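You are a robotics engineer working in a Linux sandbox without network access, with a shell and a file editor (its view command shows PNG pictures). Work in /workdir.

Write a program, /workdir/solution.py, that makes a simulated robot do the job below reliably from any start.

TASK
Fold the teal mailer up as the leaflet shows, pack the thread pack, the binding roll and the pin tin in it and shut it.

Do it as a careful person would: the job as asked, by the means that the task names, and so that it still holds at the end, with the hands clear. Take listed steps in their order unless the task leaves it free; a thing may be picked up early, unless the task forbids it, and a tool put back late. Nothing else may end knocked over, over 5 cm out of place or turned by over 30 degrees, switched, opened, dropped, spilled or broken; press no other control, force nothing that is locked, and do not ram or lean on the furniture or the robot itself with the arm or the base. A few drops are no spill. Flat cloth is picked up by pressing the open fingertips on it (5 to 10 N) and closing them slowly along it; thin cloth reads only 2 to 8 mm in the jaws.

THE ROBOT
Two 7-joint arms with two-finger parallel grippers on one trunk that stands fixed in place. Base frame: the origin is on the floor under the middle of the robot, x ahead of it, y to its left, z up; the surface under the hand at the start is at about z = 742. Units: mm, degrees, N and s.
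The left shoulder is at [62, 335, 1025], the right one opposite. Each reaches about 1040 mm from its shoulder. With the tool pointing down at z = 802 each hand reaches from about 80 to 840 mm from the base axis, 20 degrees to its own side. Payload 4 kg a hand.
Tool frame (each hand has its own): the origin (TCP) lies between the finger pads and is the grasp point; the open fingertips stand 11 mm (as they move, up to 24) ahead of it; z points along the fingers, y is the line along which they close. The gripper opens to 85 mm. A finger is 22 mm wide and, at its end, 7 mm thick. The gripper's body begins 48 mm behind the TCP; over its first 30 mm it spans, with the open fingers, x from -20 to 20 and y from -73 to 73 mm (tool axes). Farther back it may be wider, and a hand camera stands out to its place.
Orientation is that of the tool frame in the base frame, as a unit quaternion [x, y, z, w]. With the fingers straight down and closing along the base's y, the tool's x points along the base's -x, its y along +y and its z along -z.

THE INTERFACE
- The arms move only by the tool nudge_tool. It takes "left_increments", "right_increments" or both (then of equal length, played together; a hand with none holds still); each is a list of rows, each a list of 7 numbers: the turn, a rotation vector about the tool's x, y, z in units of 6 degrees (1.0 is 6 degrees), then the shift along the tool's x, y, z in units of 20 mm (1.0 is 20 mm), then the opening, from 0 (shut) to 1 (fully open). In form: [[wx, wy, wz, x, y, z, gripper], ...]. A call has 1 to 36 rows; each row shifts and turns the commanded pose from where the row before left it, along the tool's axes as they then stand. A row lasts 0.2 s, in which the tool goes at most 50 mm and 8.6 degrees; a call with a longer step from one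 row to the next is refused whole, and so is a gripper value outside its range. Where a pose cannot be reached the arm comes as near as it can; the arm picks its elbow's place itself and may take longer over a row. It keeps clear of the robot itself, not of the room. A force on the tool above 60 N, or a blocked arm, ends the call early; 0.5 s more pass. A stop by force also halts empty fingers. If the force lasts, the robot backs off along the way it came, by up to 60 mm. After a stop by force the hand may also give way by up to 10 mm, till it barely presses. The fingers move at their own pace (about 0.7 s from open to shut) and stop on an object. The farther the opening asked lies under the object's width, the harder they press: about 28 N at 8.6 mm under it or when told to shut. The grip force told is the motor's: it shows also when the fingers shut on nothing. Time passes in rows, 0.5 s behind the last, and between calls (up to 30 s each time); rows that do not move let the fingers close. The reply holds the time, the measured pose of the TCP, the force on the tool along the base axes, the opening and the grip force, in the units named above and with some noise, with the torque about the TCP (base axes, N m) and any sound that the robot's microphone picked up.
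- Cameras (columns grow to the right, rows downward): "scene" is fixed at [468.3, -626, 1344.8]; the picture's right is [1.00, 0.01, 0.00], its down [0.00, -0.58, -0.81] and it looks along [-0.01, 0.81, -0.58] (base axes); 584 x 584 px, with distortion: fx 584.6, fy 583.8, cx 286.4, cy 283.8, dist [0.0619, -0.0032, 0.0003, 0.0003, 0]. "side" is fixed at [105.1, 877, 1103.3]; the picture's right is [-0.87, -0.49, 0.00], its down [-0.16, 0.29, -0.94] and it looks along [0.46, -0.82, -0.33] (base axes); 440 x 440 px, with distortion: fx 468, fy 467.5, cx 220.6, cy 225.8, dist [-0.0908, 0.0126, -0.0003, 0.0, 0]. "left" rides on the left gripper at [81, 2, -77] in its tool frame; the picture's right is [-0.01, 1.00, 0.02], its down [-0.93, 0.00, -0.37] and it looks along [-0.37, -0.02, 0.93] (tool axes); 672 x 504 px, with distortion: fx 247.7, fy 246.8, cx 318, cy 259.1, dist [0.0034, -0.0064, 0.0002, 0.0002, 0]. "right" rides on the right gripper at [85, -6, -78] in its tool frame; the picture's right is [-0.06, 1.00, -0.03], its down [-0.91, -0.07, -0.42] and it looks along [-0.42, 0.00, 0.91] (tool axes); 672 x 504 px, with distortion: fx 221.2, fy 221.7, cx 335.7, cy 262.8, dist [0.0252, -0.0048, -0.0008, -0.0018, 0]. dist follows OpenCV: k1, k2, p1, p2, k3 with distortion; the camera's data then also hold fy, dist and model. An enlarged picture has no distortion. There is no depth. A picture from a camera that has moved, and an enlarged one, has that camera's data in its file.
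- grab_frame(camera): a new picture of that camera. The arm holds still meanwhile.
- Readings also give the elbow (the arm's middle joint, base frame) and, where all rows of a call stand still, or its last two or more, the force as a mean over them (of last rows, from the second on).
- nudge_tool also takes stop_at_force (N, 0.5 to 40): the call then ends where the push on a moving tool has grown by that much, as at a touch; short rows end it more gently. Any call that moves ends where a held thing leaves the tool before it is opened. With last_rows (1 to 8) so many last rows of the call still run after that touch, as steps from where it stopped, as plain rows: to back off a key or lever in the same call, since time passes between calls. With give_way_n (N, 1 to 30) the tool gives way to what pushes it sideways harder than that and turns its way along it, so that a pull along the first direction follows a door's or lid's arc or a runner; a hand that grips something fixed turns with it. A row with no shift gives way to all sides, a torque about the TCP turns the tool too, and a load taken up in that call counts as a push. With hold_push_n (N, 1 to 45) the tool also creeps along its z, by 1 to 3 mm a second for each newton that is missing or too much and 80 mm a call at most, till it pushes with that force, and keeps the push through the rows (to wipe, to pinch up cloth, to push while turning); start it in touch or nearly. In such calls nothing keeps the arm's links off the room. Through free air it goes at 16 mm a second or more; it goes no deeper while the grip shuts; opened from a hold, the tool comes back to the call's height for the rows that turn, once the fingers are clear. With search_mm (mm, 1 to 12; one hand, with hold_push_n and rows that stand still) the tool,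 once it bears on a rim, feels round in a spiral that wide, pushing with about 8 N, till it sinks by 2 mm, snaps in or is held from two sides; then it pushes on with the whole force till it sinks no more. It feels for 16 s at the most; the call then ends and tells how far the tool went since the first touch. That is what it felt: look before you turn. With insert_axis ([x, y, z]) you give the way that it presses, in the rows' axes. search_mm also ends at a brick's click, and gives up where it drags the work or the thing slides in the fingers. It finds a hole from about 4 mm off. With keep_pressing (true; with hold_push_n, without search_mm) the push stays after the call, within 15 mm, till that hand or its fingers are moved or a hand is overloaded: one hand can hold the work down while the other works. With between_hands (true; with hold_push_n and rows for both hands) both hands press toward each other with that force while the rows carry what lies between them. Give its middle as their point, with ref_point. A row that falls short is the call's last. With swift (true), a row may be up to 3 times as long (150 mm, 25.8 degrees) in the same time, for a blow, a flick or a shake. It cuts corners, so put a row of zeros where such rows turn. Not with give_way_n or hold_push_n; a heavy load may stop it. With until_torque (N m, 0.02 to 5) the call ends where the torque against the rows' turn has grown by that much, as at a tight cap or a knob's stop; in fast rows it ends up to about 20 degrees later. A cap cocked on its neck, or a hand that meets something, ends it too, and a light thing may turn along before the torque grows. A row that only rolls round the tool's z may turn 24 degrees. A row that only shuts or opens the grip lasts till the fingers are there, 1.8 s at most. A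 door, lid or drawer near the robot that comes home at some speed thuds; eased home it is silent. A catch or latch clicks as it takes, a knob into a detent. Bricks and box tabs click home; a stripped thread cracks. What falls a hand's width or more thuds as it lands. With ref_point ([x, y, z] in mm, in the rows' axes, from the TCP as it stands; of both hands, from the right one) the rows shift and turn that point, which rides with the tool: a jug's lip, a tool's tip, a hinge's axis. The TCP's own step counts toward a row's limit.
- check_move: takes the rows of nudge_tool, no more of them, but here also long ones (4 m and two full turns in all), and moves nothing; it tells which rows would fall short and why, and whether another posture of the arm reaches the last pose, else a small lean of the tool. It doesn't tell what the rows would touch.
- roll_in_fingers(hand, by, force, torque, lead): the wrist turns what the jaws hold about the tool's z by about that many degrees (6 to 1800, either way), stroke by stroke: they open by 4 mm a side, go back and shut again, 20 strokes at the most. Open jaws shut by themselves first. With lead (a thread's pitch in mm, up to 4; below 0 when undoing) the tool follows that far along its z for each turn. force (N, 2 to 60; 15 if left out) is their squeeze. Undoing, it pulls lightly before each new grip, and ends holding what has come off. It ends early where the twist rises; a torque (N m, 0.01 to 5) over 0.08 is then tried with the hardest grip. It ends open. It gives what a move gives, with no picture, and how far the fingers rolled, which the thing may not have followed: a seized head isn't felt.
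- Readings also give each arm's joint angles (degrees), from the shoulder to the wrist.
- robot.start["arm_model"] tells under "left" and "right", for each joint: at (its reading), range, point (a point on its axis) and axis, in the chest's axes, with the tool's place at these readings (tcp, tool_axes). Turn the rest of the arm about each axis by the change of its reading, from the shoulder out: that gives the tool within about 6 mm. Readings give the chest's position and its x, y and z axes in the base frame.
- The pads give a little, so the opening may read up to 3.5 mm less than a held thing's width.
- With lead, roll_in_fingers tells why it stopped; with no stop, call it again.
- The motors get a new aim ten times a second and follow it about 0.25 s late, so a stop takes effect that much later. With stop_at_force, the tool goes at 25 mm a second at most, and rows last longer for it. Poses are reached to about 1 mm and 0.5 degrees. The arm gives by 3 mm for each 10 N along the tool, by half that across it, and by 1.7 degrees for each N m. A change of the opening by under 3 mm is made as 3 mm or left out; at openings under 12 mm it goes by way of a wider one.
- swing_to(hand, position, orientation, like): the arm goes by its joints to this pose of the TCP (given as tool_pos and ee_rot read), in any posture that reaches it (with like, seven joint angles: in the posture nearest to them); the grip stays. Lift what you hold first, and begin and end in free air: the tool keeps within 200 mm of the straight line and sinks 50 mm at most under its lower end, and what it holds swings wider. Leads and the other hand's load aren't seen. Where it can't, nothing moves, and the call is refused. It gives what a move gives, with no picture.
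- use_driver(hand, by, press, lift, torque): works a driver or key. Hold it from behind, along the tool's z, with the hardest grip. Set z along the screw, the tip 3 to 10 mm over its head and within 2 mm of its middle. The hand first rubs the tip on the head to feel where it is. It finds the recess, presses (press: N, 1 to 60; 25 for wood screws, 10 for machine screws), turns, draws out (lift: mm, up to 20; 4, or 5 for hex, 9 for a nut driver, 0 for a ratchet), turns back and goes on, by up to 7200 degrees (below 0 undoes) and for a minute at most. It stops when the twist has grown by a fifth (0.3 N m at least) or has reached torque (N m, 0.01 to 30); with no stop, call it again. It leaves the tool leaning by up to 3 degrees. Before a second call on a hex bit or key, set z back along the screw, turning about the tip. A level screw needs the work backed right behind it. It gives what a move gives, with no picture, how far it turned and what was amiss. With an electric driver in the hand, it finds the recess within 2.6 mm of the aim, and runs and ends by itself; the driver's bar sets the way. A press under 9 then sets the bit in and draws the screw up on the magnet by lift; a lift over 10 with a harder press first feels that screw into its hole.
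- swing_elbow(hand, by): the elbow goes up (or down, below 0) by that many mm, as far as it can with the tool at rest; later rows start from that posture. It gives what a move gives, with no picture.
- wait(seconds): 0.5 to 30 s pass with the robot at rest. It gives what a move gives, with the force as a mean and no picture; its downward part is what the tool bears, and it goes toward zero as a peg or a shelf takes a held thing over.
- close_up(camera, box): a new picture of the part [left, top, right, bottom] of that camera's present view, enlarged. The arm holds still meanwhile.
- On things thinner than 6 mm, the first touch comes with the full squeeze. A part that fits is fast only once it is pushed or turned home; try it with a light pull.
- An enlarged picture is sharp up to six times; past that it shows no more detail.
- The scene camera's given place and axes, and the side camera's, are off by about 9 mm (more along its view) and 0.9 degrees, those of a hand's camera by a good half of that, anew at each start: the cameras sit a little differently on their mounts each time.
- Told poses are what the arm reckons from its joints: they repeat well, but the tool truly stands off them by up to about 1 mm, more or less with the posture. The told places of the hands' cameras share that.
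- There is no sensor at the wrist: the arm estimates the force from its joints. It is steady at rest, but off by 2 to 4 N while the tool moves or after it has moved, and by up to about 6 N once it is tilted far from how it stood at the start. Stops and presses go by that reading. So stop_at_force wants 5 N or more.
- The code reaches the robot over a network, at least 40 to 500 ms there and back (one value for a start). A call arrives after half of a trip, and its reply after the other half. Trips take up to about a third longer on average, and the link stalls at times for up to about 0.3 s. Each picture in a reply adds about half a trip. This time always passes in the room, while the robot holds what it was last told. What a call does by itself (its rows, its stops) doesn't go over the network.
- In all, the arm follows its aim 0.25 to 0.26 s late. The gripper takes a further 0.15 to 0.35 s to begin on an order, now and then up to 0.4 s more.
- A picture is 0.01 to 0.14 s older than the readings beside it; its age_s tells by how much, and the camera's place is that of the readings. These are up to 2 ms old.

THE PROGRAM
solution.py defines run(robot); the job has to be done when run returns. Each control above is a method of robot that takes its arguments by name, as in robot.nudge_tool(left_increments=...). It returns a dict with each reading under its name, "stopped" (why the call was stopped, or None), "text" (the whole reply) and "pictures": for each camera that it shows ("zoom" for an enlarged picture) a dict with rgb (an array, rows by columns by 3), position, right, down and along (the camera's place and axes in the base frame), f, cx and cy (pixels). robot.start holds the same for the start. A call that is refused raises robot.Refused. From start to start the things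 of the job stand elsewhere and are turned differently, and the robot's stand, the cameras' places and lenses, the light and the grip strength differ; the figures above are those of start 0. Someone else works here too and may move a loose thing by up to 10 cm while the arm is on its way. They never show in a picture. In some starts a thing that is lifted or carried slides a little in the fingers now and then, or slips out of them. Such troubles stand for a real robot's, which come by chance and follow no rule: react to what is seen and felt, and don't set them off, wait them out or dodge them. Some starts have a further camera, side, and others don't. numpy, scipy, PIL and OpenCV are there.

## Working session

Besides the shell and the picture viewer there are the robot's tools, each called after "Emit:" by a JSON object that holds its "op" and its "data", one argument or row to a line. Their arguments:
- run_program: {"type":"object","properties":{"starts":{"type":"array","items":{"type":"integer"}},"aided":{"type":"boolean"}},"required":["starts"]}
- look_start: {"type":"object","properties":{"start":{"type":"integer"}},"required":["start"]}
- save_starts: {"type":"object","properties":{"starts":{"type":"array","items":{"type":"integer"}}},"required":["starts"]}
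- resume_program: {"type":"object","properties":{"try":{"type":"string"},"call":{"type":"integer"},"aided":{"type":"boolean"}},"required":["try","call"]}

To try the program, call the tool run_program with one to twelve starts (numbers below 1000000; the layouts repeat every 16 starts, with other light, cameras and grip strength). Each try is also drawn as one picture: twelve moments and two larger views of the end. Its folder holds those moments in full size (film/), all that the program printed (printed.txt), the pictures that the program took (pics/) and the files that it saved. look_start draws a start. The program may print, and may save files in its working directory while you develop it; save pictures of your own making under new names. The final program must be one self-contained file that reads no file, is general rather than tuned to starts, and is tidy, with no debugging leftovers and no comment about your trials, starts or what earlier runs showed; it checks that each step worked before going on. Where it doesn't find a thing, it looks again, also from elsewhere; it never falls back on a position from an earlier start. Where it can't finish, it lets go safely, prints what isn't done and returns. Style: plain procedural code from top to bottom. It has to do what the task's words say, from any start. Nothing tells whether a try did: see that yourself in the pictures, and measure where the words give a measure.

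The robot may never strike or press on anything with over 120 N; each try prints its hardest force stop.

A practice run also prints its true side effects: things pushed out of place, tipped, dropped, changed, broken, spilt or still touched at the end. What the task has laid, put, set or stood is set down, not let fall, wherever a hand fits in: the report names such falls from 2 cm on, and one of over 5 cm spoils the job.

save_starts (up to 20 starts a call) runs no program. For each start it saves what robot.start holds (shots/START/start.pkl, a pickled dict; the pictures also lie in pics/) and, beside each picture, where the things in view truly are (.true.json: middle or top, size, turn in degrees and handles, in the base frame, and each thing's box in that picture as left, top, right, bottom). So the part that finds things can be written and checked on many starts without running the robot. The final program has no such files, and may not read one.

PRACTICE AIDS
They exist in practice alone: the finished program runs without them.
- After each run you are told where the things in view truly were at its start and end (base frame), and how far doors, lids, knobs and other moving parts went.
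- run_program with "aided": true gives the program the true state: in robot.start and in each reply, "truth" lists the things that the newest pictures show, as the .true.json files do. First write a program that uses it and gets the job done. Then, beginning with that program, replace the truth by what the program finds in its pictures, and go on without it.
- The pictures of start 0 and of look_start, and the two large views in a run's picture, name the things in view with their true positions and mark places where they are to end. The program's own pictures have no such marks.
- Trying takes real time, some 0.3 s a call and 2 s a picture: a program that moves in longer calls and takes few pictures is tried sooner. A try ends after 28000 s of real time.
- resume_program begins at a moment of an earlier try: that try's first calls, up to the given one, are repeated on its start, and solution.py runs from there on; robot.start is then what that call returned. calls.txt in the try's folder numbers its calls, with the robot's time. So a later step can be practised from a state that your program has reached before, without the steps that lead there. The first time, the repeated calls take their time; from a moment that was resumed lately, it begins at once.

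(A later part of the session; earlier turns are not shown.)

```bash
cd /workdir && cat src/a_head.py src/b0_model.py
```

```text
"""Fold the teal mailer, pack the binding roll, the pin tin and the thread pack in it, and shut it.

Lengths are in mm, angles in degrees. Places on the mailer are given in its own frame:
the origin is on the table under the middle of its floor, u runs toward the lid,
v to the left and z up. A waypoint is (TCP, rotation, opening) in the base frame.
"""
import re
from contextlib import suppress
from functools import partial
from types import SimpleNamespace

import cv2
import numpy as np
from scipy.optimize import least_squares
from scipy.spatial import ConvexHull
from scipy.spatial.transform import Rotation

U, V, Z = np.eye(3)
HANDS = ('left', 'right')
SIDE = {'left': 1, 'right': -1}
OTHER = {'left': 'right', 'right': 'left'}
SHOULDER = {'left': np.array([62, 335, 1025.0]), 'right': np.array([62, -335, 1025.0])}
POSTURE = {'left': [-82, 55, -78, 83, 2, 90, 98], 'right': [-51, 41, -83, 112, -14, 39, 77]}
ELBOW_HEIGHT = {'left': 1160, 'right': 1240}
HALF = 1.35  # half the thickness of the board
TRIES = 5
TEAL = 0.15  # how much a pixel of the mailer lacks red at least
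TRIM_LEEWAY = (1, 1, 1, 0.1, 0.1, 0.1)  # how readily a fit shifts and turns a hand's camera
COARSE = 3  # silhouettes are compared at every third pixel

job = SimpleNamespace()  # the robot, its last readings and the poses it was last told
box = SimpleNamespace()  # the mailer as last seen: origin, yaw and the angle of each crease


class Trouble(Exception):
    """A step cannot go on as planned."""


def vec(*values):
    return np.array(values, float)


def cos(degrees):
    return np.cos(np.radians(degrees))


def sin(degrees):
    return np.sin(np.radians(degrees))


def unit(vectors):
    return vectors / (np.linalg.norm(vectors, axis=-1, keepdims=True) + 1e-12)


def about(axis, degrees):
    return Rotation.from_rotvec(axis * np.radians(degrees))


def bearing(direction):
    return np.degrees(np.arctan2(direction[1], direction[0]))


def to_base(points):
    return box.origin + about(Z, box.yaw).apply(points)


def to_box(points):
    return about(Z, -box.yaw).apply(points - box.origin)


# ---------------------------------------------------------------- moving the hands

def note(reply):
    """Keep the readings of a reply and count the clicks that it heard."""
    job.readings.update(reply)
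    job.clicks += sum(line.count('click') for line in reply['text'].splitlines() if 'heard' in line)
    return reply


def measured(hand):
    return (vec(*job.readings[hand + '_tool_pos']), Rotation.from_quat(job.readings[hand + '_ee_rot']),
            job.told[hand][2])


def push_on(hand, direction=Z):
    """The force on a hand along a direction of the mailer's frame."""
    return about(Z, box.yaw).apply(direction) @ job.readings[hand + '_contact_force']


def tips_ahead(width):
    """How far the fingertips stand ahead of the TCP at this opening."""
    return np.sqrt(57.5 ** 2 - (width / 2 - 5.5) ** 2) - 33


def pointing(along, camera_side):
    z = unit(along)
    x = unit(camera_side - z * (z @ camera_side))
    return Rotation.from_matrix(np.c_[x, np.cross(z, x), z])


def attitude(hand, back, out, spin):
    """A hand that leans toward the lid by `back` and to its own side by `out`.

    Its camera faces the lid at spin 0, the other hand at spin 90 and the front at spin 180.
    """
    up = unit(vec(np.tan(np.radians(back)), SIDE[hand] * np.tan(np.radians(out)), 1))
    lean = about(unit(np.cross(Z, up)), np.degrees(np.arccos(min(1, up[2]))))
    return lean * about(Z, -SIDE[hand] * spin) * about(U, 180)


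def tips_at(point, turn, width=0, pad=None):
    """The waypoint with the fingertips' middle at a point of the mailer's frame.

    With `pad`, the tip of the pad that lies in that direction is put there instead.
    """
    offset = vec(0, 0 if pad is None else np.sign(turn.apply(V) @ pad) * width / 2, tips_ahead(width))
    return to_base(vec(*point) - turn.apply(offset)), about(Z, box.yaw) * turn, width


def finger_extent(turn, direction):
    """How far the shut fingertips reach from their middle in a direction."""
    return np.abs(turn.inv().apply(direction)) @ vec(11, 7, 0)


def shifted(waypoint, by=(0, 0, 0), width=None):
    tcp, turn, old_width = waypoint
    return tcp + about(Z, box.yaw).apply(vec(*by)), turn, old_width if width is None else width


def swung(waypoint, pivot, axis, degrees):
    """A waypoint turned about a line of the mailer's frame."""
    turn, centre = about(about(Z, box.yaw).apply(axis), degrees), to_base(vec(*pivot))
    return centre + turn.apply(waypoint[0] - centre), turn * waypoint[1], waypoint[2]


def strain(hand, waypoints):
    """By how much the wrist would come too near to the shoulder, too far from it or too far across."""
    wrists = np.array([tcp - turn.apply(310 * Z) for tcp, turn, _ in waypoints])
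    spans = np.linalg.norm(wrists - SHOULDER[hand], axis=1)
    return max(0, 275 - spans.min(), spans.max() - 710, np.max(-SIDE[hand] * wrists[:, 1]) - 175)


def easiest(hand, options, path_of):
    """The first of the options whose path strains the arm least."""
    return min(options, key=lambda option: strain(hand, path_of(option)))


def lean_to_reach(hand, point):
    return easiest(hand, range(0, 31, 3), lambda out: [tips_at(point, attitude(hand, 0, out, 0))])


def row_between(a, b):
    turn = np.degrees((a[1].inv() * b[1]).as_rotvec()) / 6
    shift = a[1].inv().apply(b[0] - a[0]) / 20
    return [float(x) for x in (*turn, *shift, np.clip(b[2] / 85, 0, 1))]


def between(a, b, share):
    turn = Rotation.from_rotvec((a[1].inv() * b[1]).as_rotvec() * share)
    return a[0] + (b[0] - a[0]) * share, a[1] * turn, a[2] + (b[2] - a[2]) * share


def apart(a, b):
    return np.linalg.norm(a[0] - b[0]), np.degrees((a[1].inv() * b[1]).magnitude())


def move(step=35, **paths):
    """Take one hand or both through their waypoints, by at most `step` mm a row."""
    goals = [{**job.told, **dict(zip(paths, poses))} for poses in zip(*paths.values())]
    hands, hitches = list(paths), 0
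    while goals:
        rows = [dict(job.told)]
        for goal in goals:
            last = rows[-1]
            count = int(np.ceil(max(1, np.max([apart(last[hand], goal[hand]) for hand in HANDS] / vec(step, 8)))))
            rows += [{hand: between(last[hand], goal[hand], (k + 1) / count) for hand in HANDS} for k in range(count)]
        rows, goals = rows[:37], rows[37:]
        reply = note(job.robot.nudge_tool(**{
            hand + '_increments': [row_between(a[hand], b[hand]) for a, b in zip(rows, rows[1:])] for hand in hands}))
        job.told.update(rows[-1])
        if reply['stopped'] or 'out of reach' in reply['text']:
            hands = HANDS if reply['stopped'] else hands  # a stop also slackens the hand that holds the work
            job.told.update({hand: measured(hand) for hand in hands})
            gaps = [max(sum(apart(job.told[hand], row[hand])) for hand in paths) for row in rows]
            hitches += 1
            # Card that springs out from between the pads ends a call, but does no harm.
            short = np.array(re.findall(r'short by ([\d.]+) mm and ([\d.]+)', reply['text']), float)
            harmless = 'left the tool' in reply['text'] or (not reply['stopped'] and (short < 4.5).all())
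            if not harmless or hitches > 5:
                raise Trouble(reply['stopped'] or 'a hand could not reach')
            if reply['stopped']:
                goals = rows[int(np.argmin(gaps)):] + goals


def travel(**paths):
    """Move through free air, and make sure that the hands stand where they were sent."""
    for _ in range(3):
        move(**paths)
        paths = {hand: path[-1:] for hand, path in paths.items()
                 if (apart(measured(hand), path[-1]) > vec(2, 1)).any()}
        if not paths:
            return
        job.told.update({hand: measured(hand) for hand in paths})


def set_jaws(hand, width):
    move(**{hand: [shifted(job.told[hand], width=width)] * 3})


def feel_toward(hand, waypoint, force):
    """Go slowly to a waypoint, or till the hand meets something; tells how far short it stopped."""
    count = int(np.clip(apart(job.told[hand], waypoint)[0] / 5, 1, 36))
    poses = [between(job.told[hand], waypoint, k / count) for k in range(count + 1)]
    rows = [row_between(a, b) for a, b in zip(poses, poses[1:])]
    reply = note(job.robot.nudge_tool(stop_at_force=force, **{hand + '_increments': rows}))
    job.told[hand] = measured(hand) if reply['stopped'] else waypoint
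    return apart(job.told[hand], waypoint)[0]


def lookout(hand, away=230, height=170, out=52, spin=90):
    """A waypoint, clear of the mailer, from which a hand's camera sees all of it."""
    place = vec(max(box.origin[0] - 20, 400), box.origin[1] + SIDE[hand] * away, box.origin[2] + height)
    return place, attitude(hand, 0, out, spin), 85


def set_elbow(hand, height):
    by = height - job.readings[hand + '_elbow'][2]
    if abs(by) > 15:
        with suppress(job.robot.Refused):
            note(job.robot.swing_elbow(hand=hand, by=float(by)))


def clear_hands():
    """Bring both hands to their lookouts, with the elbows out, which leaves the wrists room to turn."""
    travel(**{hand: [lookout(hand)] for hand in HANDS})
    for hand in HANDS:
        set_elbow(hand, ELBOW_HEIGHT[hand])


def take_posture():
    """Swing both arms, high over the table, into a posture with the elbows out and the wrists unwound."""
    waiting = list(HANDS)
    for away in (260, 300, 360):
        for hand in tuple(waiting):
            tcp, turn, _ = lookout(hand, away, 310)
            with suppress(job.robot.Refused):
                reply = note(job.robot.swing_to(hand=hand, position=tcp.tolist(),
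                                                orientation=turn.as_quat().tolist(), like=POSTURE[hand]))
                job.told[hand] = measured(hand)
                if not reply['stopped']:
                    waiting.remove(hand)
    clear_hands()


def let_go():
    """Set down what is carried, open the hands and draw them back and up."""
    if job.carrying:
        feel_toward('right', shifted(job.told['right'], -110 * Z), 6)
        job.carrying = False
    for hand in (OTHER[job.holder], job.holder):
        job.told[hand] = tcp, turn, width = measured(hand)
        back = tcp - turn.apply(70 * Z), turn, min(85, width + 20)
        for path in ([(tcp, *back[1:])] * 3, [back], [shifted(back, max(0, 250 - to_box(back[0])[2]) * Z)]):
            with suppress(Trouble):
                move(**{hand: path})


# ---------------------------------------------------------------- what the things look like

def arc(u, v, radius, start, end, count=5):
    return [(u + radius * cos(a), v + radius * sin(a)) for a in np.linspace(start, end, count)]


def mirrored(half):
    return half + [(u, -v) for u, v in half[::-1]]


def blank_panels():
    """The blank's panels: the panel each hangs on, a point and the axis of its crease, and its flat outline."""
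    panels = {
        'floor': (None, (0, 0), Z, mirrored([(-59, 98), (59, 98)])),
        'front': ('floor', (-59, 0), V, mirrored(arc(-118, 0, 11, 15, 90, 3) + [(-118, 95), (-59, 95)])),
        'back': ('floor', (59, 0), -V, mirrored([(59, 95), (118, 95)])),
        'lid': ('back', (118, 0), -V, mirrored([(118, 87), (232.5, 87)])),
        'tuck': ('lid', (232.5, 0), -V, mirrored([(232.5, 83)] + arc(263.5, 61, 22, 90, 0))),
    }
    ear = [(62, 94.6), (62, 145), (66, 149.8), (100, 149.8), (114, 124.8), (116, 94.6)]
    wing = [(120.5, 87), (122, 95), (128, 106), (140, 119), (160, 132.6), (172, 136.8), (208.5, 136.8), (226, 87)]
    for hand, side in SIDE.items():
        for name, parent, outline in (
                ('front ear', 'front', [(-u, v) for u, v in ear[::-1]]),
                ('back ear', 'back', ear),
                ('outer', 'floor', [(-59, 98), (-60.3, 106), (-60.3, 157), (60.3, 157), (60.3, 106), (59, 98)]),
                ('top', hand + ' outer', [(-56, 157), (-56, 163.8), (56, 163.8), (56, 157)]),
                ('inner', hand + ' top', [(-56, 163.8), (-53.5, 221), (53.5, 221), (56, 163.8)]),
                ('wing', 'lid', wing)):
            panels[f'{hand} {name}'] = (parent, (0, side * outline[0][1]), side * U,
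                                        [(u, side * v) for u, v in outline[::side]])
    return panels


def blank_arrays():
    """The panels as arrays, with points all along their rims. A rim is cut where no panel goes on beyond it."""
    parents, pivots, axes, outlines = zip(*PANELS.values())
    panels, rim, outward = [], [], []
    for panel, outline in enumerate(outlines):
        corners = np.c_[outline, np.zeros(len(outline))]
        winding = np.sign(cv2.contourArea(np.float32(outline), oriented=True))
        for a, b in zip(corners, np.roll(corners, -1, axis=0)):
            count = int(np.linalg.norm(b - a) / 7) + 1
            panels += [panel] * count
            rim += [a + (b - a) * (k + 0.5) / count for k in range(count)]
            outward += [winding * np.cross(unit(b - a), Z)] * count
    hulls = [ConvexHull(outline).equations for outline in outlines]
    beyond = np.array(rim) + 0.7 * np.array(outward) + Z
    return SimpleNamespace(
        parents=[list(PANELS).index(parent) for parent in parents[1:]], pivots=np.c_[pivots, np.zeros(len(pivots))],
        axes=np.array(axes), hulls=hulls, panels=np.array(panels), splits=np.flatnonzero(np.diff(panels)) + 1,
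        rim=np.array(rim), outward=np.array(outward),
        is_cut=~np.any([(beyond @ sides.T < 0).all(axis=1) for sides in hulls], axis=0))


PANELS = blank_panels()
BLANK = blank_arrays()
CREASES = list(PANELS)[1:]
STATE = ['x', 'y', 'z', 'yaw'] + CREASES

# Per thing: its hues, its usual size and the radius of its corners, the side of the box
# that it goes to, and how far the hand that holds it leans.
THINGS = {
    'pin tin': SimpleNamespace(hues=(-10, 22), size=vec(62, 40, 20), radius=6, side=-1, lean=6),
    'thread pack': SimpleNamespace(hues=(34, 62), size=vec(85, 42, 28), radius=1, side=1, lean=6),
    'binding roll': SimpleNamespace(hues=(-48, -10), size=vec(50, 50, 30), radius=99, side=0, lean=0),
}


def thing_corners(thing):
    """Points round the top and the bottom of a thing: an upright prism with rounded corners."""
    radius = min(thing.radius, thing.size[1] / 2)
    spokes = np.array(arc(0, 0, 1, 7.5, 352.5, 24))
    rim = np.sign(spokes) * (thing.size[:2] / 2 - radius) + radius * spokes
    faces = [np.c_[rim, np.full(len(rim), up * thing.size[2] / 2)] for up in (1, -1)]
    return thing.middle + about(Z, thing.yaw).apply(np.vstack(faces))
```

```bash
cd /workdir && cat src/b1_see.py
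```

```text
# ---------------------------------------------------------------- pictures

def hand_spheres(hand):
    """Spheres (x, y, z, radius) that cover a hand and its forearm."""
    tcp, turn, _ = measured(hand)
    half, tip = job.readings[hand + '_width'] / 2, tips_ahead(job.readings[hand + '_width'])
    finger = [(7, half + 4, tip - 4, 9), (7, half + 8, tip - 36, 12), (9, half + 14, tip - 52, 18), (8, 52, -72, 22)]
    link = [(9, half + 8, tip - 44, 14), (9, 14, -76, 14)]
    chains = [vec(*chain) * (x, y, 1, 1) for chain in (finger, link) for x in (1, -1) for y in (1, -1)]
    chains += [vec((0, 0, -104, 46), (0, 0, -310, 62))]
    spheres = np.vstack([np.linspace(a, b, 6) for chain in chains for a, b in zip(chain, chain[1:])] + [(70, 0, -105, 45)])
    spheres[:, :3] = tcp + turn.apply(spheres[:, :3])
    return np.vstack([spheres, np.linspace(spheres[-2], (*job.readings[hand + '_elbow'], 70), 8)])


def take_view(hand):
    """An undistorted picture from a hand's camera, with what is teal in it and what the arms may hide."""
    picture = note(job.robot.grab_frame(camera=hand))['pictures'][hand]
    focal, centre = vec(picture['f'], picture.get('fy', picture['f'])), vec(picture['cx'], picture['cy'])
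    lens = np.vstack([np.c_[np.diag(focal), centre], Z])
    rows, columns = picture['rgb'].shape[:2]
    maps = cv2.initUndistortRectifyMap(lens, vec(*picture.get('dist', [0] * 5)), None, lens, (columns, rows), cv2.CV_32F)
    rgb = cv2.remap(np.float32(picture['rgb']), *maps, cv2.INTER_LINEAR, borderMode=cv2.BORDER_REPLICATE)
    rgb = cv2.GaussianBlur(rgb, (0, 0), 0.6)
    view = SimpleNamespace(hand=hand, rgb=rgb, focal=focal, centre=centre, size=vec(columns, rows),
                           told=(vec(*picture['position']), vec(picture['right'], picture['down'], picture['along'])))
    aim(view, job.trim[hand])
    view.red = rgb @ np.float32([1, -0.2, -0.2])
    view.teal = rgb @ np.float32([-1, 0.5, 0.5]) / (rgb @ np.float32([1, 0.5, 0.5]) + 14)
    spheres = np.vstack([hand_spheres(each) for each in HANDS])
    view.spheres = spheres[np.linalg.norm(spheres[:, :3] - view.eye, axis=1) > spheres[:, 3] + 5]
    grid = np.mgrid[:columns:COARSE, :rows:COARSE].T
    hidden = behind_arms(view, view.eye + 900 * rays(view, grid.reshape(-1, 2))).reshape(grid.shape[:2])
    view.gain = np.where(view.teal[::COARSE, ::COARSE] > TEAL, 1, np.where(hidden, 0, -0.7)).astype(np.float32)
    return view


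def aim(view, trim):
    """Correct the told place of a camera by a shift and a turn along its own axes."""
    eye, axes = view.told
    view.eye, view.axes = eye + trim[:3] @ axes, about(trim[3:], 1).as_matrix() @ axes


def project(view, points):
    seen = (points - view.eye) @ view.axes.T
    return view.centre + view.focal * seen[..., :2] / np.maximum(seen[..., 2:], 5)


def rays(view, pixels):
    return unit(np.c_[(pixels - view.centre) / view.focal, np.ones(len(pixels))] @ view.axes)


def behind_arms(view, points):
    sights, centres = points - view.eye, view.spheres[:, :3] - view.eye
    along = np.clip(unit(sights) @ centres.T, 0, np.linalg.norm(sights, axis=1)[:, None])
    gaps = np.sum(centres ** 2, axis=1) - 2 * along * (unit(sights) @ centres.T) + along ** 2
    return (gaps < view.spheres[:, 3] ** 2).any(axis=1)


def profiles(image, pixels, normals, offsets):
    """The image's values along a short line through each of the pixels."""
    spots = np.float32(pixels[:, None] + normals[:, None] * offsets[:, None])
    return cv2.remap(image, spots, None, cv2.INTER_LINEAR) if len(pixels) else np.zeros((0, len(offsets)))


# ---------------------------------------------------------------- finding the mailer

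def placements(state):
    """For each panel, the matrix that takes it from the flat blank to the base frame."""
    frames = np.tile(np.eye(4), (len(PANELS), 1, 1))
    frames[:, :3, :3] = about(BLANK.axes, state[3:, None]).as_matrix()
    frames[:, :3, 3] = BLANK.pivots - np.einsum('pij,pj->pi', frames[:, :3, :3], BLANK.pivots)
    frames[0, :3, 3] = state[:3] + HALF * Z
    for panel, parent in enumerate(BLANK.parents, 1):
        frames[panel] = frames[parent] @ frames[panel]
    return frames


def placed(frames, panels, points):
    return np.einsum('pij,pj->pi', frames[panels, :3, :3], points) + frames[panels, :3, 3]


def first_panel(frames, eye, points, own=-1):
    """How far along the line of sight to each point the nearest panel but its own lies, as a share of the way."""
    nearest = np.full(len(points), np.inf)
    for panel, (frame, sides) in enumerate(zip(frames, BLANK.hulls)):
        start, sights = (eye - frame[:3, 3]) @ frame[:3, :3], (points - eye) @ frame[:3, :3]
        share = -start[2] / (sights[:, 2] + 1e-9)
        inside = ((start[:2] + share[:, None] * sights[:, :2]) @ sides[:, :2].T + sides[:, 2] < 0).all(axis=1)
        nearest = np.where(inside & (share > 0) & (own != panel), np.minimum(nearest, share), nearest)
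    return nearest


def overlap(views, state):
    """How well the mailer's silhouette covers what is teal, and nothing else."""
    rim, total = placed(placements(state), BLANK.panels, BLANK.rim), 0
    for view in views:
        drawn = np.zeros(view.gain.shape, np.uint8)
        for outline in np.split(np.int32(project(view, rim) * 16 / COARSE), BLANK.splits):
            cv2.fillPoly(drawn, [outline], 1, shift=4)
        total += cv2.mean(view.gain, drawn)[0] * cv2.countNonZero(drawn) * np.sum((view.eye - box.origin) ** 2)
    return total


def visible_edges(view, state):
    """The points of the panels' rims at which teal should end in a view, with their pixels and outward directions.

    Teal ends where the room shows beside a panel, and on either side of the brown face of a cut rim.
    """
    frames = placements(state)
    panels, rim, outward, is_cut = (np.r_[each, each] for each in (BLANK.panels, BLANK.rim, BLANK.outward, BLANK.is_cut))
    is_near = np.arange(len(rim)) < len(BLANK.rim)
    sights = np.einsum('pji,pj->pi', frames[panels, :3, :3], view.eye - placed(frames, panels, rim))
    is_brown = is_cut & (np.sum(unit(sights) * outward, axis=1) > 0.3)
    face = (np.sign(sights[:, 2]) * np.where(is_near, 1, -1))[:, None] * Z
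    flat = rim + HALF * face
    points = placed(frames, panels, flat)
    pixels = project(view, points)
    beyond, onward = (project(view, placed(frames, panels, flat + step)) - pixels
                      for step in (outward - face * is_brown[:, None], np.cross(Z, outward)))
    normals = unit(onward[:, ::-1] * (1, -1))
    normals *= np.sign(np.sum(normals * beyond, axis=1))[:, None]
    shown = (is_near | is_brown) & (np.abs(pixels - view.size / 2) < view.size / 2 - 14).all(axis=1)
    shown[shown] = ~behind_arms(view, points[shown])
    shown[shown] = first_panel(frames, view.eye, (points + 1.5 * unit(view.eye - points))[shown], panels[shown]) > 1
    room_within, room_beyond = (np.isinf(first_panel(frames, view.eye, view.eye + rays(view, spots[shown])))
                                for spots in (pixels - 2.5 * normals, pixels + 2.5 * normals))
    shown[shown] = ~room_within & (room_beyond | is_brown[shown])
    return SimpleNamespace(panels=panels[shown], flat=flat[shown], pixels=pixels[shown], normals=normals[shown])


def edge_strengths(view, edges, reach):
    """How sharply teal ends across each edge, in steps of half a pixel to either side."""
    offsets = np.arange(-reach - 2, reach + 2.1, 0.5)
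    red, teal = (profiles(image, edges.pixels, edges.normals, offsets) for image in (view.red, view.teal))
    inside, outside = teal[:, :-8], np.minimum(teal[:, 6:-2], teal[:, 8:])
    fading = np.clip((inside - outside - 0.04) / 0.14, 0, 1) * (inside > TEAL)
    return offsets[4:-4], fading, np.maximum(red[:, 5:-3] - red[:, 3:-5], 0) * fading


def matched_edges(view, state, reach):
    """The visible edges, each moved to where teal really ends near it."""
    edges = visible_edges(view, state)
    offsets, fading, strengths = edge_strengths(view, edges, reach)
    best = np.argmax(strengths * (1 - 0.6 * (offsets / reach) ** 2), axis=1)
    peaks = strengths ** 2 * (np.abs(offsets - offsets[best, None]) < 1.6) + 1e-9
    edges.misses = peaks @ offsets / peaks.sum(axis=1)
    edges.pixels = edges.pixels + edges.misses[:, None] * edges.normals
    edges.weights = fading[np.arange(len(best)), best]
    return edges


def refine(views, state, leeway, reaches, trim_leeway=(0,) * 6):
    """Fit the mailer's edges to the pictures. `leeway` tells how far each number is likely to be off."""
    start = np.r_[state, job.trim['left'], job.trim['right']]
    scales = np.r_[leeway, trim_leeway, trim_leeway]
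    steps = np.diag(scales)[scales > 0]

    def apply(change):
        state, job.trim['left'], job.trim['right'] = np.split(start + change @ steps, [-12, -6])
        for view in views:
            aim(view, job.trim[view.hand])
        return state

    def misses(change):
        frames = placements(apply(change))
        return np.concatenate([change] + [
            edges.weights * np.sum((project(view, placed(frames, edges.panels, edges.flat)) - edges.pixels)
                                   * edges.normals, axis=1) for view, edges in zip(views, matches)])

    change = np.zeros(len(steps))
    for reach in reaches:
        matches = [matched_edges(view, apply(change), reach) for view in views]
        now = misses(change)
        slopes = np.array([misses(change + 0.01 * step) - now for step in np.eye(len(change))]).T / 0.01
        move_by = np.zeros(len(change))
        for _ in range(8):
            trust = 1 / (1 + ((now + slopes @ move_by) / (0.25 * reach)) ** 2)
            trust[:len(change)] = 1
            move_by = -np.linalg.solve(slopes.T * trust @ slopes, slopes.T @ (trust * now))
        change += move_by
    return apply(change)


def varied(state, changes):
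    state = state.copy()
    for name, value in changes.items():
        state[STATE.index(name)] = value
    return state


def latched(hand):
    """The angles that a side wall fixes once its tabs are in their slots."""
    angles = {'front ear': 89.5, 'back ear': 89.5, 'outer': 89.6, 'top': 82, 'inner': 97}
    return {'front': 89.7, 'back': 90, **{f'{hand} {name}': angle for name, angle in angles.items()}}


def likely_folds(part):
    """The ways in which a part of the mailer may have come to rest."""
    if part.endswith('side'):
        names = [part.replace('side', panel) for panel in ('outer', 'top', 'inner')]
        return [dict(zip(names, (outer, *roll))) for outer in range(0, 71, 10)
                for roll in ((0, 0), (15, 15), (25, 40), (40, 70))] + [latched(part.split()[0])]
    return [{part: angle} for angle in range(0, 112 if part.endswith(('ear', 'wing')) else 94, 3)]


def climb(views, state, strides):
    """Shift and turn the mailer for as long as its silhouette fits better."""
    best = overlap(views, state)
    for stride in strides:
        for _ in range(12):
            options = [state + sign * stride * step for step in np.eye(len(state))[[0, 1, 3]] * [[1], [1], [0.4]]
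                       for sign in (1, -1)]
            scores = [overlap(views, option) for option in options]
            if max(scores) <= best:
                break
            best, state = max(scores), options[np.argmax(scores)]
    return state


def edges_seen(views, state, reach):
    """For each point of an edge that should show, how clearly it does."""
    return np.concatenate([edge_strengths(view, visible_edges(view, state), reach)[1].max(axis=1) for view in views])


def edge_evidence(views, state):
    return np.sum(edges_seen(views, state, 0.5) - 0.25)


def fit_quality(views, state):
    seen = edges_seen(views, state, 2)
    return seen.sum() / (len(seen) + 20)


def fit_mailer(views, moved):
    """Fit the mailer to pictures: first its silhouette, trying all angles of the parts that moved, then its edges."""
    def best_fold(part, score):
        return max((varied(state, folds) for folds in likely_folds(part)), key=partial(score, views))

    def refined(reaches):
        fixed = {name: angle for hand in box.rolled for name, angle in latched(hand).items()}
        loose = {name: 8 for part in moved for name in likely_folds(part)[0]}
        leeway = varied(np.r_[6, 6, 0, 3, [1.5] * len(CREASES)], {**loose, **dict.fromkeys(fixed, 0)})
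        return refine(views, varied(state, fixed), leeway, reaches)

    sides = {hand for hand in HANDS if hand + ' side' in moved}
    box.rolled -= sides
    state = box_state()
    for strides in ((24, 8), (8, 3)):
        for part in moved:
            state = best_fold(part, overlap)
        state = climb(views, state, strides)
    state = refined((10, 6, 4, 3))
    box.rolled |= {hand for hand in sides if state[STATE.index(hand + ' outer')] > 78}  # else it would spring back
    for part in moved:
        if part.endswith(('ear', 'wing')):
            state = best_fold(part, edge_evidence)
    return refined((4, 3, 3))


def box_state():
    return np.r_[box.origin, box.yaw, [box.fold[name] for name in CREASES]]


def adopt(state):
    box.origin, box.yaw, box.fold = state[:3], state[3], dict(zip(CREASES, state[4:]))


def locate(*moved):
    """See how the mailer stands now. `moved` names the parts of it that may have been folded since."""
    views, rolled = [take_view(hand) for hand in HANDS], set(box.rolled)
    state = fit_mailer(views, moved)
    if fit_quality(views, state) < 0.6:
        box.rolled = rolled
        raise Trouble('the mailer is not to be seen as it should be')
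    adopt(state)


def guess_place(views):
    """Where, far and wide, the mailer's silhouette fits best."""
    guesses = [box_state() + np.r_[x, y, 0, yaw, np.zeros(len(CREASES))]
               for x in range(-150, 151, 60) for y in range(-180, 181, 60) for yaw in (-45, -15, 15, 45)]
    return climb(views, max(guesses, key=partial(overlap, views)), (24, 8, 3))


def find_mailer(moved):
    """Locate the mailer with both hands free. If it is not as expected, search for it from farther off."""
    for away, height in ((260, 300), (310, 230), (190, 260)):
        with suppress(Trouble):
            locate(*moved)
            return clear_hands()
        travel(**{hand: [lookout(hand, away, height)] for hand in HANDS})
        adopt(guess_place([take_view(hand) for hand in HANDS]))
        moved = ['back', 'front', 'lid', 'tuck', 'left side', 'right side', 'left wing', 'right wing', *moved[-2:]]
    locate(*moved)
    clear_hands()


def find_blank():
    """Find the flat blank and the height of the table."""
    for y in (190, 60, 300, -80):
        box.origin, box.yaw, job.trim = vec(430, y, 742), 0, {hand: np.zeros(6) for hand in HANDS}
        take_posture()
        views = [take_view(hand) for hand in HANDS]
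        adopt(guess_place(views))
        if calibrate(views):
            return
    raise Trouble('the flat mailer is not to be seen')


def calibrate(views):
    """Fit the flat blank and the trim of the hands' cameras together. Tells whether they fit."""
    leeway = np.r_[20, 20, 20, 5, np.zeros(len(CREASES))]
    adopt(refine(views, box_state(), leeway, (24, 16, 10, 6, 4, 3, 3), TRIM_LEEWAY))
    return fit_quality(views, box_state()) > 0.6
```

```bash
cd /workdir && cat src/b2_things.py src/c_fold.py
```

```text
# ---------------------------------------------------------------- finding the things

def patches(name, view):
    """The outlines of the patches of a thing's colour in a view, for several ideas of how vivid it is."""
    hue, vividness, brightness = cv2.split(cv2.cvtColor(view.rgb, cv2.COLOR_RGB2HSV))
    hue = (hue + 180) % 360 - 180
    low, high = THINGS[name].hues
    for least in (0.2, 0.3, 0.38, 0.46, 0.54, 0.62):
        mask = (hue > low - 8) & (hue < high + 4) & (vividness > least) & (vividness * brightness > 10)
        _, labels, stats, _ = cv2.connectedComponentsWithStats(np.uint8(mask))
        for label in np.flatnonzero(stats[1:, cv2.CC_STAT_AREA] > 80) + 1:
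            patch = labels == label
            outline = cv2.convexHull(cv2.findNonZero(np.uint8(patch)))[:, 0]
            shade = np.median(hue[patch])
            if np.percentile(vividness[cv2.fillConvexPoly(np.uint8(patch), outline, 1) > 0], 25) < 0.3:
                shade = max(shade, 0)  # the tin gleams pink at times, but its white label tells it from the roll
            if low < shade < high and np.percentile(vividness[patch], 80) > least + 0.09:
                yield outline


def overhangs(thing, view, outline):
    """How far a patch sticks out beyond a thing's silhouette, all round."""
    spokes = np.array(arc(0, 0, 1, 0, 350, 36)).T
    pixels = (outline @ spokes).max(axis=0) + 0.3 - (project(view, thing_corners(thing)) @ spokes).max(axis=0)
    return pixels * ((thing.middle - view.eye) @ view.axes[2]) / view.focal[0]


def fit_thing(name, sightings, spot):
    """Fit a thing, on whichever face it lies, to its outlines in some views."""
    def shaped(numbers):
        x, y, yaw, scale, taller, lift = numbers
        measures = size * (1 + vec(scale, scale, taller) / 100)
        middle = vec(spot[0] + x, spot[1] + y, box.origin[2] + 3.5 + lift + measures[2] / 2)
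        return SimpleNamespace(middle=middle, yaw=yaw, size=measures, radius=radius)

    def misses(numbers):
        thing = shaped(numbers)
        return np.concatenate([overhangs(thing, *sighting) for sighting in sightings] + [numbers[3:] * (0.3, 0.3, 1)])

    usual, fits = THINGS[name], []
    for size, radius, doubt in ((usual.size, usual.radius, 0), (usual.size[[0, 2, 1]], 1, 0.8)):
        first = min((vec(0, 0, yaw, 0, 0, 0) for yaw in range(10, 180, 20)), key=lambda numbers: misses(numbers).std())
        limits = vec(60, 60, 360, 13, 20, 40)
        result = least_squares(misses, first, bounds=(-limits, limits), loss='soft_l1', ftol=1e-3)
        fits.append(shaped(result.x))
        fits[-1].misfit = np.sqrt(2 * result.cost / len(result.fun)) + doubt
    return min(fits, key=lambda thing: thing.misfit)


def find_thing(name, views, near, radius):
    """Find and measure a thing that lies within `radius` of a place. Tells whether it is there."""
    sightings, fits = [], []
    for view in views:
        options = []
        for outline in patches(name, view):
            sights = rays(view, outline)
            ground = view.eye + sights * (box.origin[2] + 18 - view.eye[2]) / np.minimum(sights[:, 2:], -0.01)
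            spot, span = cv2.minEnclosingCircle(np.float32(ground[:, :2]))
            if np.linalg.norm(spot - near[:2]) < radius and 0.35 < span / THINGS[name].size[0] < 1.1:
                options.append((fit_thing(name, [(view, outline)], spot), outline))
        if options:
            thing, outline = min(options, key=lambda option: option[0].misfit)
            sightings.append((view, outline))
            fits.append(thing)
    if len(sightings) < len(views):
        return False
    thing = fit_thing(name, sightings, fits[0].middle)
    if thing.misfit < 3.5:
        job.things[name] = thing
    return thing.misfit < 3.5


def still_there(name, view):
    return any(-8 < np.median(misses) and misses.max() < 2.5 + 2 * job.things[name].misfit
               for misses in (overhangs(job.things[name], view, outline) for outline in patches(name, view)))


# ---------------------------------------------------------------- holding the mailer

def press_down(hand, spot, turn, depth, height):
    """Pin the board to the table with both open fingertips, coming from `height` above it."""
    touch = tips_at((*spot, 2 * HALF + finger_extent(turn, Z)), turn, 85)
    along = turn.apply(Z)
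    inward = -Z - 0.45 * along[2] * along * vec(1, 1, 0)  # the arm gives most along the tool
    travel(**{hand: [shifted(touch, height * Z), shifted(touch, 10 * Z)]})
    free, job.holder = push_on(hand), hand
    move(step=5, **{hand: [touch, shifted(touch, depth * inward)]})
    if push_on(hand) - free < 10:
        raise Trouble('the board is not pinned down')


def lift_off(hand, height):
    move(**{hand: [shifted(job.told[hand], about(Z, -box.yaw).apply(measured(hand)[0] - job.told[hand][0]) + up * Z)
                   for up in (0, 8, height)]})


def press_on(hand, spot, turn, force):
    """Press on the top of the box with the shut fingertips, and tell at what height they bore on it."""
    travel(**{hand: [tips_at((*spot, z), turn) for z in (120, 100, 85, 72)]})
    free = push_on(hand)
    for z in np.arange(64, 49, -2.5):
        move(step=5, **{hand: [tips_at((*spot, z), turn)]})
        if push_on(hand) - free > force:
            break
    height = z + (measured(hand)[0] - job.told[hand][0])[2] - finger_extent(turn, Z)
    lift_off(hand, 50)
    return height


def pinch_board(hand, waypoint, opening, what):
    """Bring the open jaws round a single panel and shut them on it."""
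    job.holder = hand
    move(**{hand: [shifted(waypoint, width=opening)] + [shifted(waypoint, width=0)] * 3})
    if not 1 < job.readings[hand + '_width'] < 7:
        raise Trouble(f'the {what} is not in the jaws')


def front_grip(hand, height=29, width=0, lean=0):
    """The waypoint with the front wall between the pads; the wall leans outward by `lean`."""
    return tips_at((-59 - height * sin(lean), SIDE[hand] * 62, HALF + height * cos(lean)),
                   attitude(hand, -lean, lean_to_reach(hand, (-110, SIDE[hand] * 62, 105)), 90), width)


def grip_front_wall(hand, lean=0):
    travel(**{hand: [front_grip(hand, 105, 60, lean)]})
    pinch_board(hand, front_grip(hand, lean=lean), 60, 'front wall')


def release_front_wall(hand, lean=0):
    set_jaws(hand, 50)
    move(**{hand: [front_grip(hand, 90, 50, lean)]})


# ---------------------------------------------------------------- front and back wall

def on_wall(angle, inset=14):
    """Where, out from its crease and up, a fingertip bears on a wall that stands at `angle`."""
    if angle < 90:
        return 59.5 * cos(angle) + HALF * sin(angle), HALF + 59.5 * sin(angle) - inset
    return (59.5 - inset) * cos(angle) + HALF * sin(angle), HALF + (59.5 - inset) * sin(angle) - HALF * cos(angle)


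def front_pad(out, up, width):
    return tips_at((-59 - out, -50, up), attitude('right', -6, 0, 90), width, pad=-U)


def pin_behind(spot, lean, depth):
    """Pin the blank with the left hand, leaning toward the lid and swung so that its arm passes by the right one."""
    turn = about(Z, max(0, bearing(box.origin - SHOULDER['left']) + 28 - box.yaw)) * attitude('left', lean, 0, 0)
    travel(left=[tips_at((*spot, 120), turn, 85)])
    set_elbow('left', ELBOW_HEIGHT['left'] - 30)
    press_down('left', spot, turn, depth, 60)
    locate()


def table_in_front():
    """Feel whether the table reaches far enough beyond the front wall's edge for a fingertip to stand on."""
    travel(right=[front_pad(77, 80, 0), front_pad(77, 10, 0)])
    found = feel_toward('right', front_pad(77, -10, 0), 6) > 5
    travel(right=[front_pad(77, 80, 0), lookout('right')])
    return found


def draw_blank_back():
    """Slide the flat blank away from the table's edge."""
    pin_behind((14, -30), 32, 18)
    before = measured('left')[0]
    move(step=6, left=[shifted(job.told['left'], 28 * U)])
    box.origin[:2] += (measured('left')[0] - before)[:2]
    job.work_place = choose_work_place()
    lift_off('left', 90)


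def start_front_wall(attempt):
    """Push a pad against the edge of the flat front wall and lift it by that edge."""
    if not table_in_front():
        return draw_blank_back()
    pin_behind((14, -30), 32, 18)
    travel(right=[front_pad(67.5, 80, 51), front_pad(67.5, 12, 51)])
    free, down = push_on('right', -U), 7 + attempt % 2
    move(right=[front_pad(67.5, 4, 51)] + [front_pad(out, -down, 51) for out in (66.5, 60.5, 54)])
    for push in range(12, 25, 3):
        move(right=[front_pad(59.5 - push, -down, 51)])
        if push_on('right', -U) - free > 11.5 + attempt:
            break
    path = [(59.5 * cos(a) - np.interp(a, [20, 60], [push, push / 2]), 59.5 * sin(a) - np.interp(a, [0, 45], [0, 4]))
            for a in (0, 4, 8, 12, 16, 22, 30, 38, 46, 54, 62)]
    move(right=[front_pad(out, up, 51) for out, up in path + [(36, 47), (52, 32), (68, 20), (72, 70)]])
    lift_off('left', 90)


def fold_front_wall(attempt):
    """Fold the front wall far over, so that it springs back to nearly upright."""
    pin_behind((120, -25), 25, 14)
    first = np.clip(box.fold['front'] - 6, 22, 60)
    angles = np.r_[np.arange(first, 155, 10), 165 + 2 * attempt]
    path = [front_pad(*on_wall(a, np.interp(a, [15, 60, 90], [13, 11, 14])), 34) for a in angles]
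    travel(right=[shifted(path[0], (-10, 0, 70)), shifted(path[0], (-10, 0, 2))])
    move(right=path)
    move(right=[front_pad(*on_wall(a), 34) for a in np.linspace(160, 60, 8)] + [front_pad(32, 90, 34)])
    lift_off('left', 90)


def under_wing(angle, slews, v=92, lift=0):
    """The left jaw round the left wing, with the lid at `angle`.

    `slews` swing the hand toward the lid's end: so far with the lid flat, and so far with it folded over.
    """
    normal = vec(-sin(angle), 0, cos(angle))
    slew = np.interp(angle, [20, 120], slews)
    along = -vec(sin(62) * sin(slew), sin(62) * cos(slew), cos(62))
    point = vec(59 + 118 * cos(angle), v, 118 * sin(angle)) + (lift + np.interp(angle, [0, 30], [9, 0])) * normal
    return tips_at(point, pointing(along, np.cross(normal, along)), 54, pad=-normal)


def pin_right_flap():
    turns = [about(Z, slew) * attitude('right', 0, out, 90) for out in (35, 27) for slew in (0, 10, 20, 28)]
    turn = easiest('right', turns, lambda t: [tips_at((0, -190, z), t, 85) for z in (0, 60)])
    travel(right=[tips_at((-20, -190, 110), turn, 85)])
    press_down('right', (0, -190), turn, 15, 60)


def raise_back_wall(attempt):
    """Tip the blank by its front wall, slip a finger under the left wing and swing the lid up by it."""
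    low = easiest('left', range(0, -41, -5), lambda s: [under_wing(0, (s, s), 165, 80)])
    slews = easiest('left', [(low, s) for s in range(0, 66, 5)], lambda s: [under_wing(a, s) for a in range(0, 136, 15)])
    grip_front_wall('right', lean=8)
    locate('front', 'back')
    first, tip = max(0, box.fold['back'] - 12), max(0, 8.5 - 0.7 * box.fold['back'])
    travel(left=[under_wing(first, slews, 165, 80), under_wing(first, slews, 160, 40), under_wing(first, slews, 152)])
    tipped = [swung(job.told['right'], (0, -160, 0), U, tip * share) for share in (0.35, 0.6, 1)]
    move(right=tipped)
    move(left=[under_wing(first, slews, 125), under_wing(first, slews)])
    move(right=tipped[::-1])
    release_front_wall('right', lean=8)
    turn = about(Z, -0.6 * max(0, box.yaw)) * attitude('right', -15, lean_to_reach('right', (-95, -20, 120)), 180)
    press_down('right', (-12, -20), turn, 12, 120)
    move(left=[under_wing(a, slews) for a in np.linspace(first + 10, 100, 10)])
    move(left=[under_wing(a, slews) for a in range(85, 24, -10)])
    lift_off('right', 100)
    pin_right_flap()
    move(left=[under_wing(a, slews) for a in range(35, 136, 10)])
    move(left=[under_wing(a, slews) for a in range(125, 50, -10)] + [under_wing(55, slews, 180)])
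    lift_off('right', 100)


def behind(out, up, v=40):
    return tips_at((70 + out, v, up), attitude('left', 15, 15, 0))


def can_reach_behind():
    return at_work_place() or strain('left', [behind(110, 110, 215), behind(125, 50, 130)]) == 0


def fold_back_wall(attempt):
    """Fold the back wall far over from behind, so that it springs back to nearly upright."""
    pin_right_flap()
    locate()
    approach = [behind(110, 110, 215), behind(125, 50, 130), behind(125, 46)]
    path = [behind(out, 46) for out in (70, 45, 25)]
    path += [behind(*on_wall(a, 13.5)) for a in np.linspace(80, 166 + 2 * attempt, 9)]
    travel(left=approach)
    move(left=path)
    move(left=(approach + path)[::-1])
    lift_off('right', 100)


def slide_mailer(attempt):
    """Slide the mailer by its front wall to the work place."""
    grip_front_wall('right', lean=8)
    locate('front')
    x, y, yaw = job.work_place
    goal = swung(job.told['right'], (0, 0, 0), Z, yaw - box.yaw)
    move(step=15, right=[shifted(goal, to_box(vec(x, y, box.origin[2])))])
    box.origin[:2], box.yaw = (x, y), yaw
    release_front_wall('right', lean=8)


def choose_work_place(yaw=11):
    """A place where both arms reach all round the mailer and its right flap keeps off the tray.

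    It lies within the depth of the flat blank, and so clear of the table's edge and of the leaflet.
    """
    depths = to_base([(u, side * v, 0) for u, v in ((-115, 130), (-55, 220), (282, 72)) for side in (1, -1)])[:, 0]
    flap_end = about(Z, yaw).apply([(u, -224, 0) for u in range(-60, 61, 30)])[:, :2]
    things = np.array([thing.middle[:2] for thing in job.things.values()])

    def cost(place):
        room = np.linalg.norm((place + flap_end)[:, None] - things, axis=2).min()
        outside = max(0, depths.min() + 65 - place[0], place[0] + 215 - depths.max())
        return np.linalg.norm(place - vec(430, 220)) + 5 * max(0, 125 - room) + 10 * outside

    return (*min((vec(x, y) for x in range(400, 461, 5) for y in range(200, 281, 5)), key=cost), yaw)


def at_work_place():
    return np.linalg.norm(box.origin[:2] - job.work_place[:2]) < 25 and abs(box.yaw - job.work_place[2]) < 6


# ---------------------------------------------------------------- ears and side walls

def on_ear(hand, end, angle):
    """The shut fingertips behind an ear that stands at `angle`; `end` is 1 at the back, -1 at the front."""
    side = SIDE[hand]
    turn = attitude(hand, -5 * end, 48, 180)
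    wall = about(end * V, 90 - box.fold['back' if end > 0 else 'front'])
    along, normal = wall.apply([(-end * sin(angle), side * cos(angle), 0), (-end * cos(angle), -side * sin(angle), 0)])
    u, v, z = vec(end * 59, side * 94.6, 0) + wall.apply(17 * Z) + 44 * along - (HALF + finger_extent(turn, normal)) * normal
    return tips_at((u, v, max(z, 15)), turn)


def ear_is_in(name):
    return box.fold[name] > 80


def fold_ears(hand, attempt):
    """Fold the two ears of one side far in, while the other hand holds the front wall."""
    side = SIDE[hand]
    grip_front_wall(OTHER[hand])
    locate('front')
    for end, name in ((1, hand + ' back ear'), (-1, hand + ' front ear')):
        if ear_is_in(name):
            continue
        peak = 169 + 2 * attempt
        turn = attitude(hand, -5 * end, 48, 180)
        travel(**{hand: [tips_at((end * 120, side * 195, 100), turn), tips_at((end * 120, side * 165, 30), turn)]})
        move(**{hand: [on_ear(hand, end, a) for a in np.r_[-42, np.linspace(-15, peak, 14)]]})
        move(**{hand: [on_ear(hand, end, a) for a in np.linspace(peak, 70, 7)]
                + [tips_at((end * 5, side * 160, 60), turn), tips_at((0, side * 190, 100), turn)]})
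    release_front_wall(OTHER[hand])


def inner_pad(hand, v, z, out, width=0):
    """The pad that is nearer to the mailer's middle at (v, z) on the hand's own side."""
    return tips_at((0, SIDE[hand] * v, z), attitude(hand, -5, out, 180), width, pad=-SIDE[hand] * V)


def outer_pad(hand, v, z, out, width):
    return tips_at((0, SIDE[hand] * v, z), attitude(hand, -5, out, 180), width, pad=SIDE[hand] * V)


def raise_side_flap(hand):
    """Bring the outer wall upright and the inner wall over the ears. The other hand holds the front wall."""
    side, holder = SIDE[hand], OTHER[hand]
    angle = box.fold[hand + ' outer']
    if box.fold[hand + ' top'] + box.fold[hand + ' inner'] > 45:
        path = [outer_pad(hand, 98 + 50 * cos(a) + HALF, 50 * sin(a), min(55, 122 - a), 30)
                for a in np.linspace(max(angle, 40) - 15, 90, 6)]
        travel(**{hand: [shifted(path[0], (0, side * 50, 70)), shifted(path[0], (0, side * 30, 15))]})
        move(**{hand: path + [outer_pad(hand, 100, 52, 0, 37)]})
        return
    if angle < 25:
        travel(**{hand: [inner_pad(hand, 240, 90, 48), inner_pad(hand, 235, 31, 48)]})
        tipped = [swung(job.told[holder], (0, -side * 165, 0), U, side * a) for a in (0, 2.5, 5, 7.5)]
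        move(**{holder: tipped})
        move(**{hand: [inner_pad(hand, 220, 31, 48), inner_pad(hand, 203, 31, 48)]})
        move(**{holder: tipped[::-1]})
    else:
        travel(**{hand: [inner_pad(hand, 240, 90, 48), inner_pad(hand, 230, 40, 48)]})
    path = [inner_pad(hand, 98 + (110 - a / 9) * cos(a) + 8 * sin(a), (110 - a / 9) * sin(a),
                      np.interp(a, [50, 90], [48, 12])) for a in range(20, 91, 10)]
    path += [inner_pad(hand, *pose) for pose in ((95, 97, 8, 10), (82, 89, 4, 25), (72, 78, 0, 44), (66, 68, 0, 54))]
    move(**{hand: path})


def on_ears(hand, front, back, above):
    """A fingertip on the slanted edge of each of the hand's ears, with the front and back wall at these angles."""
    fore, aft = (vec(end * (59 - out * sin(a) + up * cos(a)), SIDE[hand] * 97, HALF + out * cos(a) + up * sin(a))
                 for end, a, out, up in ((-1, front, 42, 48.3), (1, back, 36, 51.7)))
    turn = attitude(hand, -bearing((aft - fore)[::2]), 2, 90)
    return tips_at((fore + aft) / 2 + above * Z, turn, np.linalg.norm(aft - fore) - 14)


def square_walls(hand):
    """Draw the front and the back wall upright by their ears; a side wall only rolls over them within a few degrees."""
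    move(**{hand: [front_grip(hand, lean=lean) for lean in (4, 8)]})
    release_front_wall(hand, lean=8)
    travel(**{hand: [on_ears(hand, 80, box.fold['back'], 25)]})
    locate('front', 'back')
    first = vec(box.fold['front'], box.fold['back'])
    travel(**{hand: [on_ears(hand, *first, 6)] * 2})
    move(**{hand: [on_ears(hand, *first, -8)]})
    move(**{hand: [on_ears(hand, *angles, -8) for angles in np.linspace(first, (86.5, 86), 8)]})


def roll_inner_wall(hand):
    """Wipe the inner wall down with one finger and draw its lower edge to the outer wall."""
    free = push_on(hand)
    move(**{hand: [inner_pad(hand, 66, z, 0, width) for z, width in ((53, 54), (50, 48), (45, 43), (35, 43))]})
    if push_on(hand) - free > 18:
        raise Trouble('the inner wall does not roll in')
    move(**{hand: [inner_pad(hand, 66, 25, 0, 38), inner_pad(hand, 67, 16, 0, 34)]})
    move(**{hand: [inner_pad(hand, 100 - width, z, out, width) for width, z, out in
                   ((30, 13, 0), (27, 12, 0), (24, 12, 1), (21, 12, 2), (18, 12, 4), (15, 12.5, 4), (10.5, 14, 2))]})


def astride(hand, width, inward=0, z=16):
    """The jaws round the double side wall, with the hand leaning `inward` about the middle of its pads."""
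    return tips_at((0, SIDE[hand] * (94.6 + 18 * sin(inward)), z - inward / 5), attitude(hand, -5, -inward, 180), width)


def seat_tabs(hand, attempt):
    """Pinch the double wall and lean the shut jaws inward, so that the inner pad drags the tabs into their slots."""
    holder = OTHER[hand]
    move(**{hand: [astride(hand, 0)] * 3})
    if not 6 < job.readings[hand + '_width'] < 13:
        raise Trouble('the inner wall does not close up')
    set_jaws(holder, max(28, job.told[holder][2]))
    lift_off(holder, 70)
    travel(**{holder: [lookout(holder)]})
    move(**{hand: [astride(hand, 0, inward) for inward in np.linspace(0, 19 + 2 * attempt, 6)]})
    set_jaws(hand, 32)
    travel(**{hand: [astride(hand, 32)]})


def fold_side(hand, attempt):
    """Fold one side wall up, roll it over the ears and set its tabs in their slots."""
    holder, job.clicks = OTHER[hand], 0
    grip_front_wall(holder)
    locate('front')
    raise_side_flap(hand)
    box.fold.update({hand + ' outer': 90, hand + ' top': 40, hand + ' inner': 45})
    if holder not in box.rolled:
        square_walls(holder)
    roll_inner_wall(hand)
    seat_tabs(hand, attempt)
    may_spring_open = not job.clicks
    if may_spring_open:
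        grip_front_wall(holder, lean=2)
    travel(**{hand: [astride(hand, 32, z=90)]})
    if may_spring_open:
        release_front_wall(holder, lean=2)


def press_tabs(hand, attempt):
    """Press on the top of a side wall till its tabs are fully home."""
    height = press_on(hand, (-5, SIDE[hand] * 92), attitude(hand, -5, 0, 180), 13 + 3 * attempt)
    if job.clicks or height < 63.5:
        job.pressed.add(hand)
```

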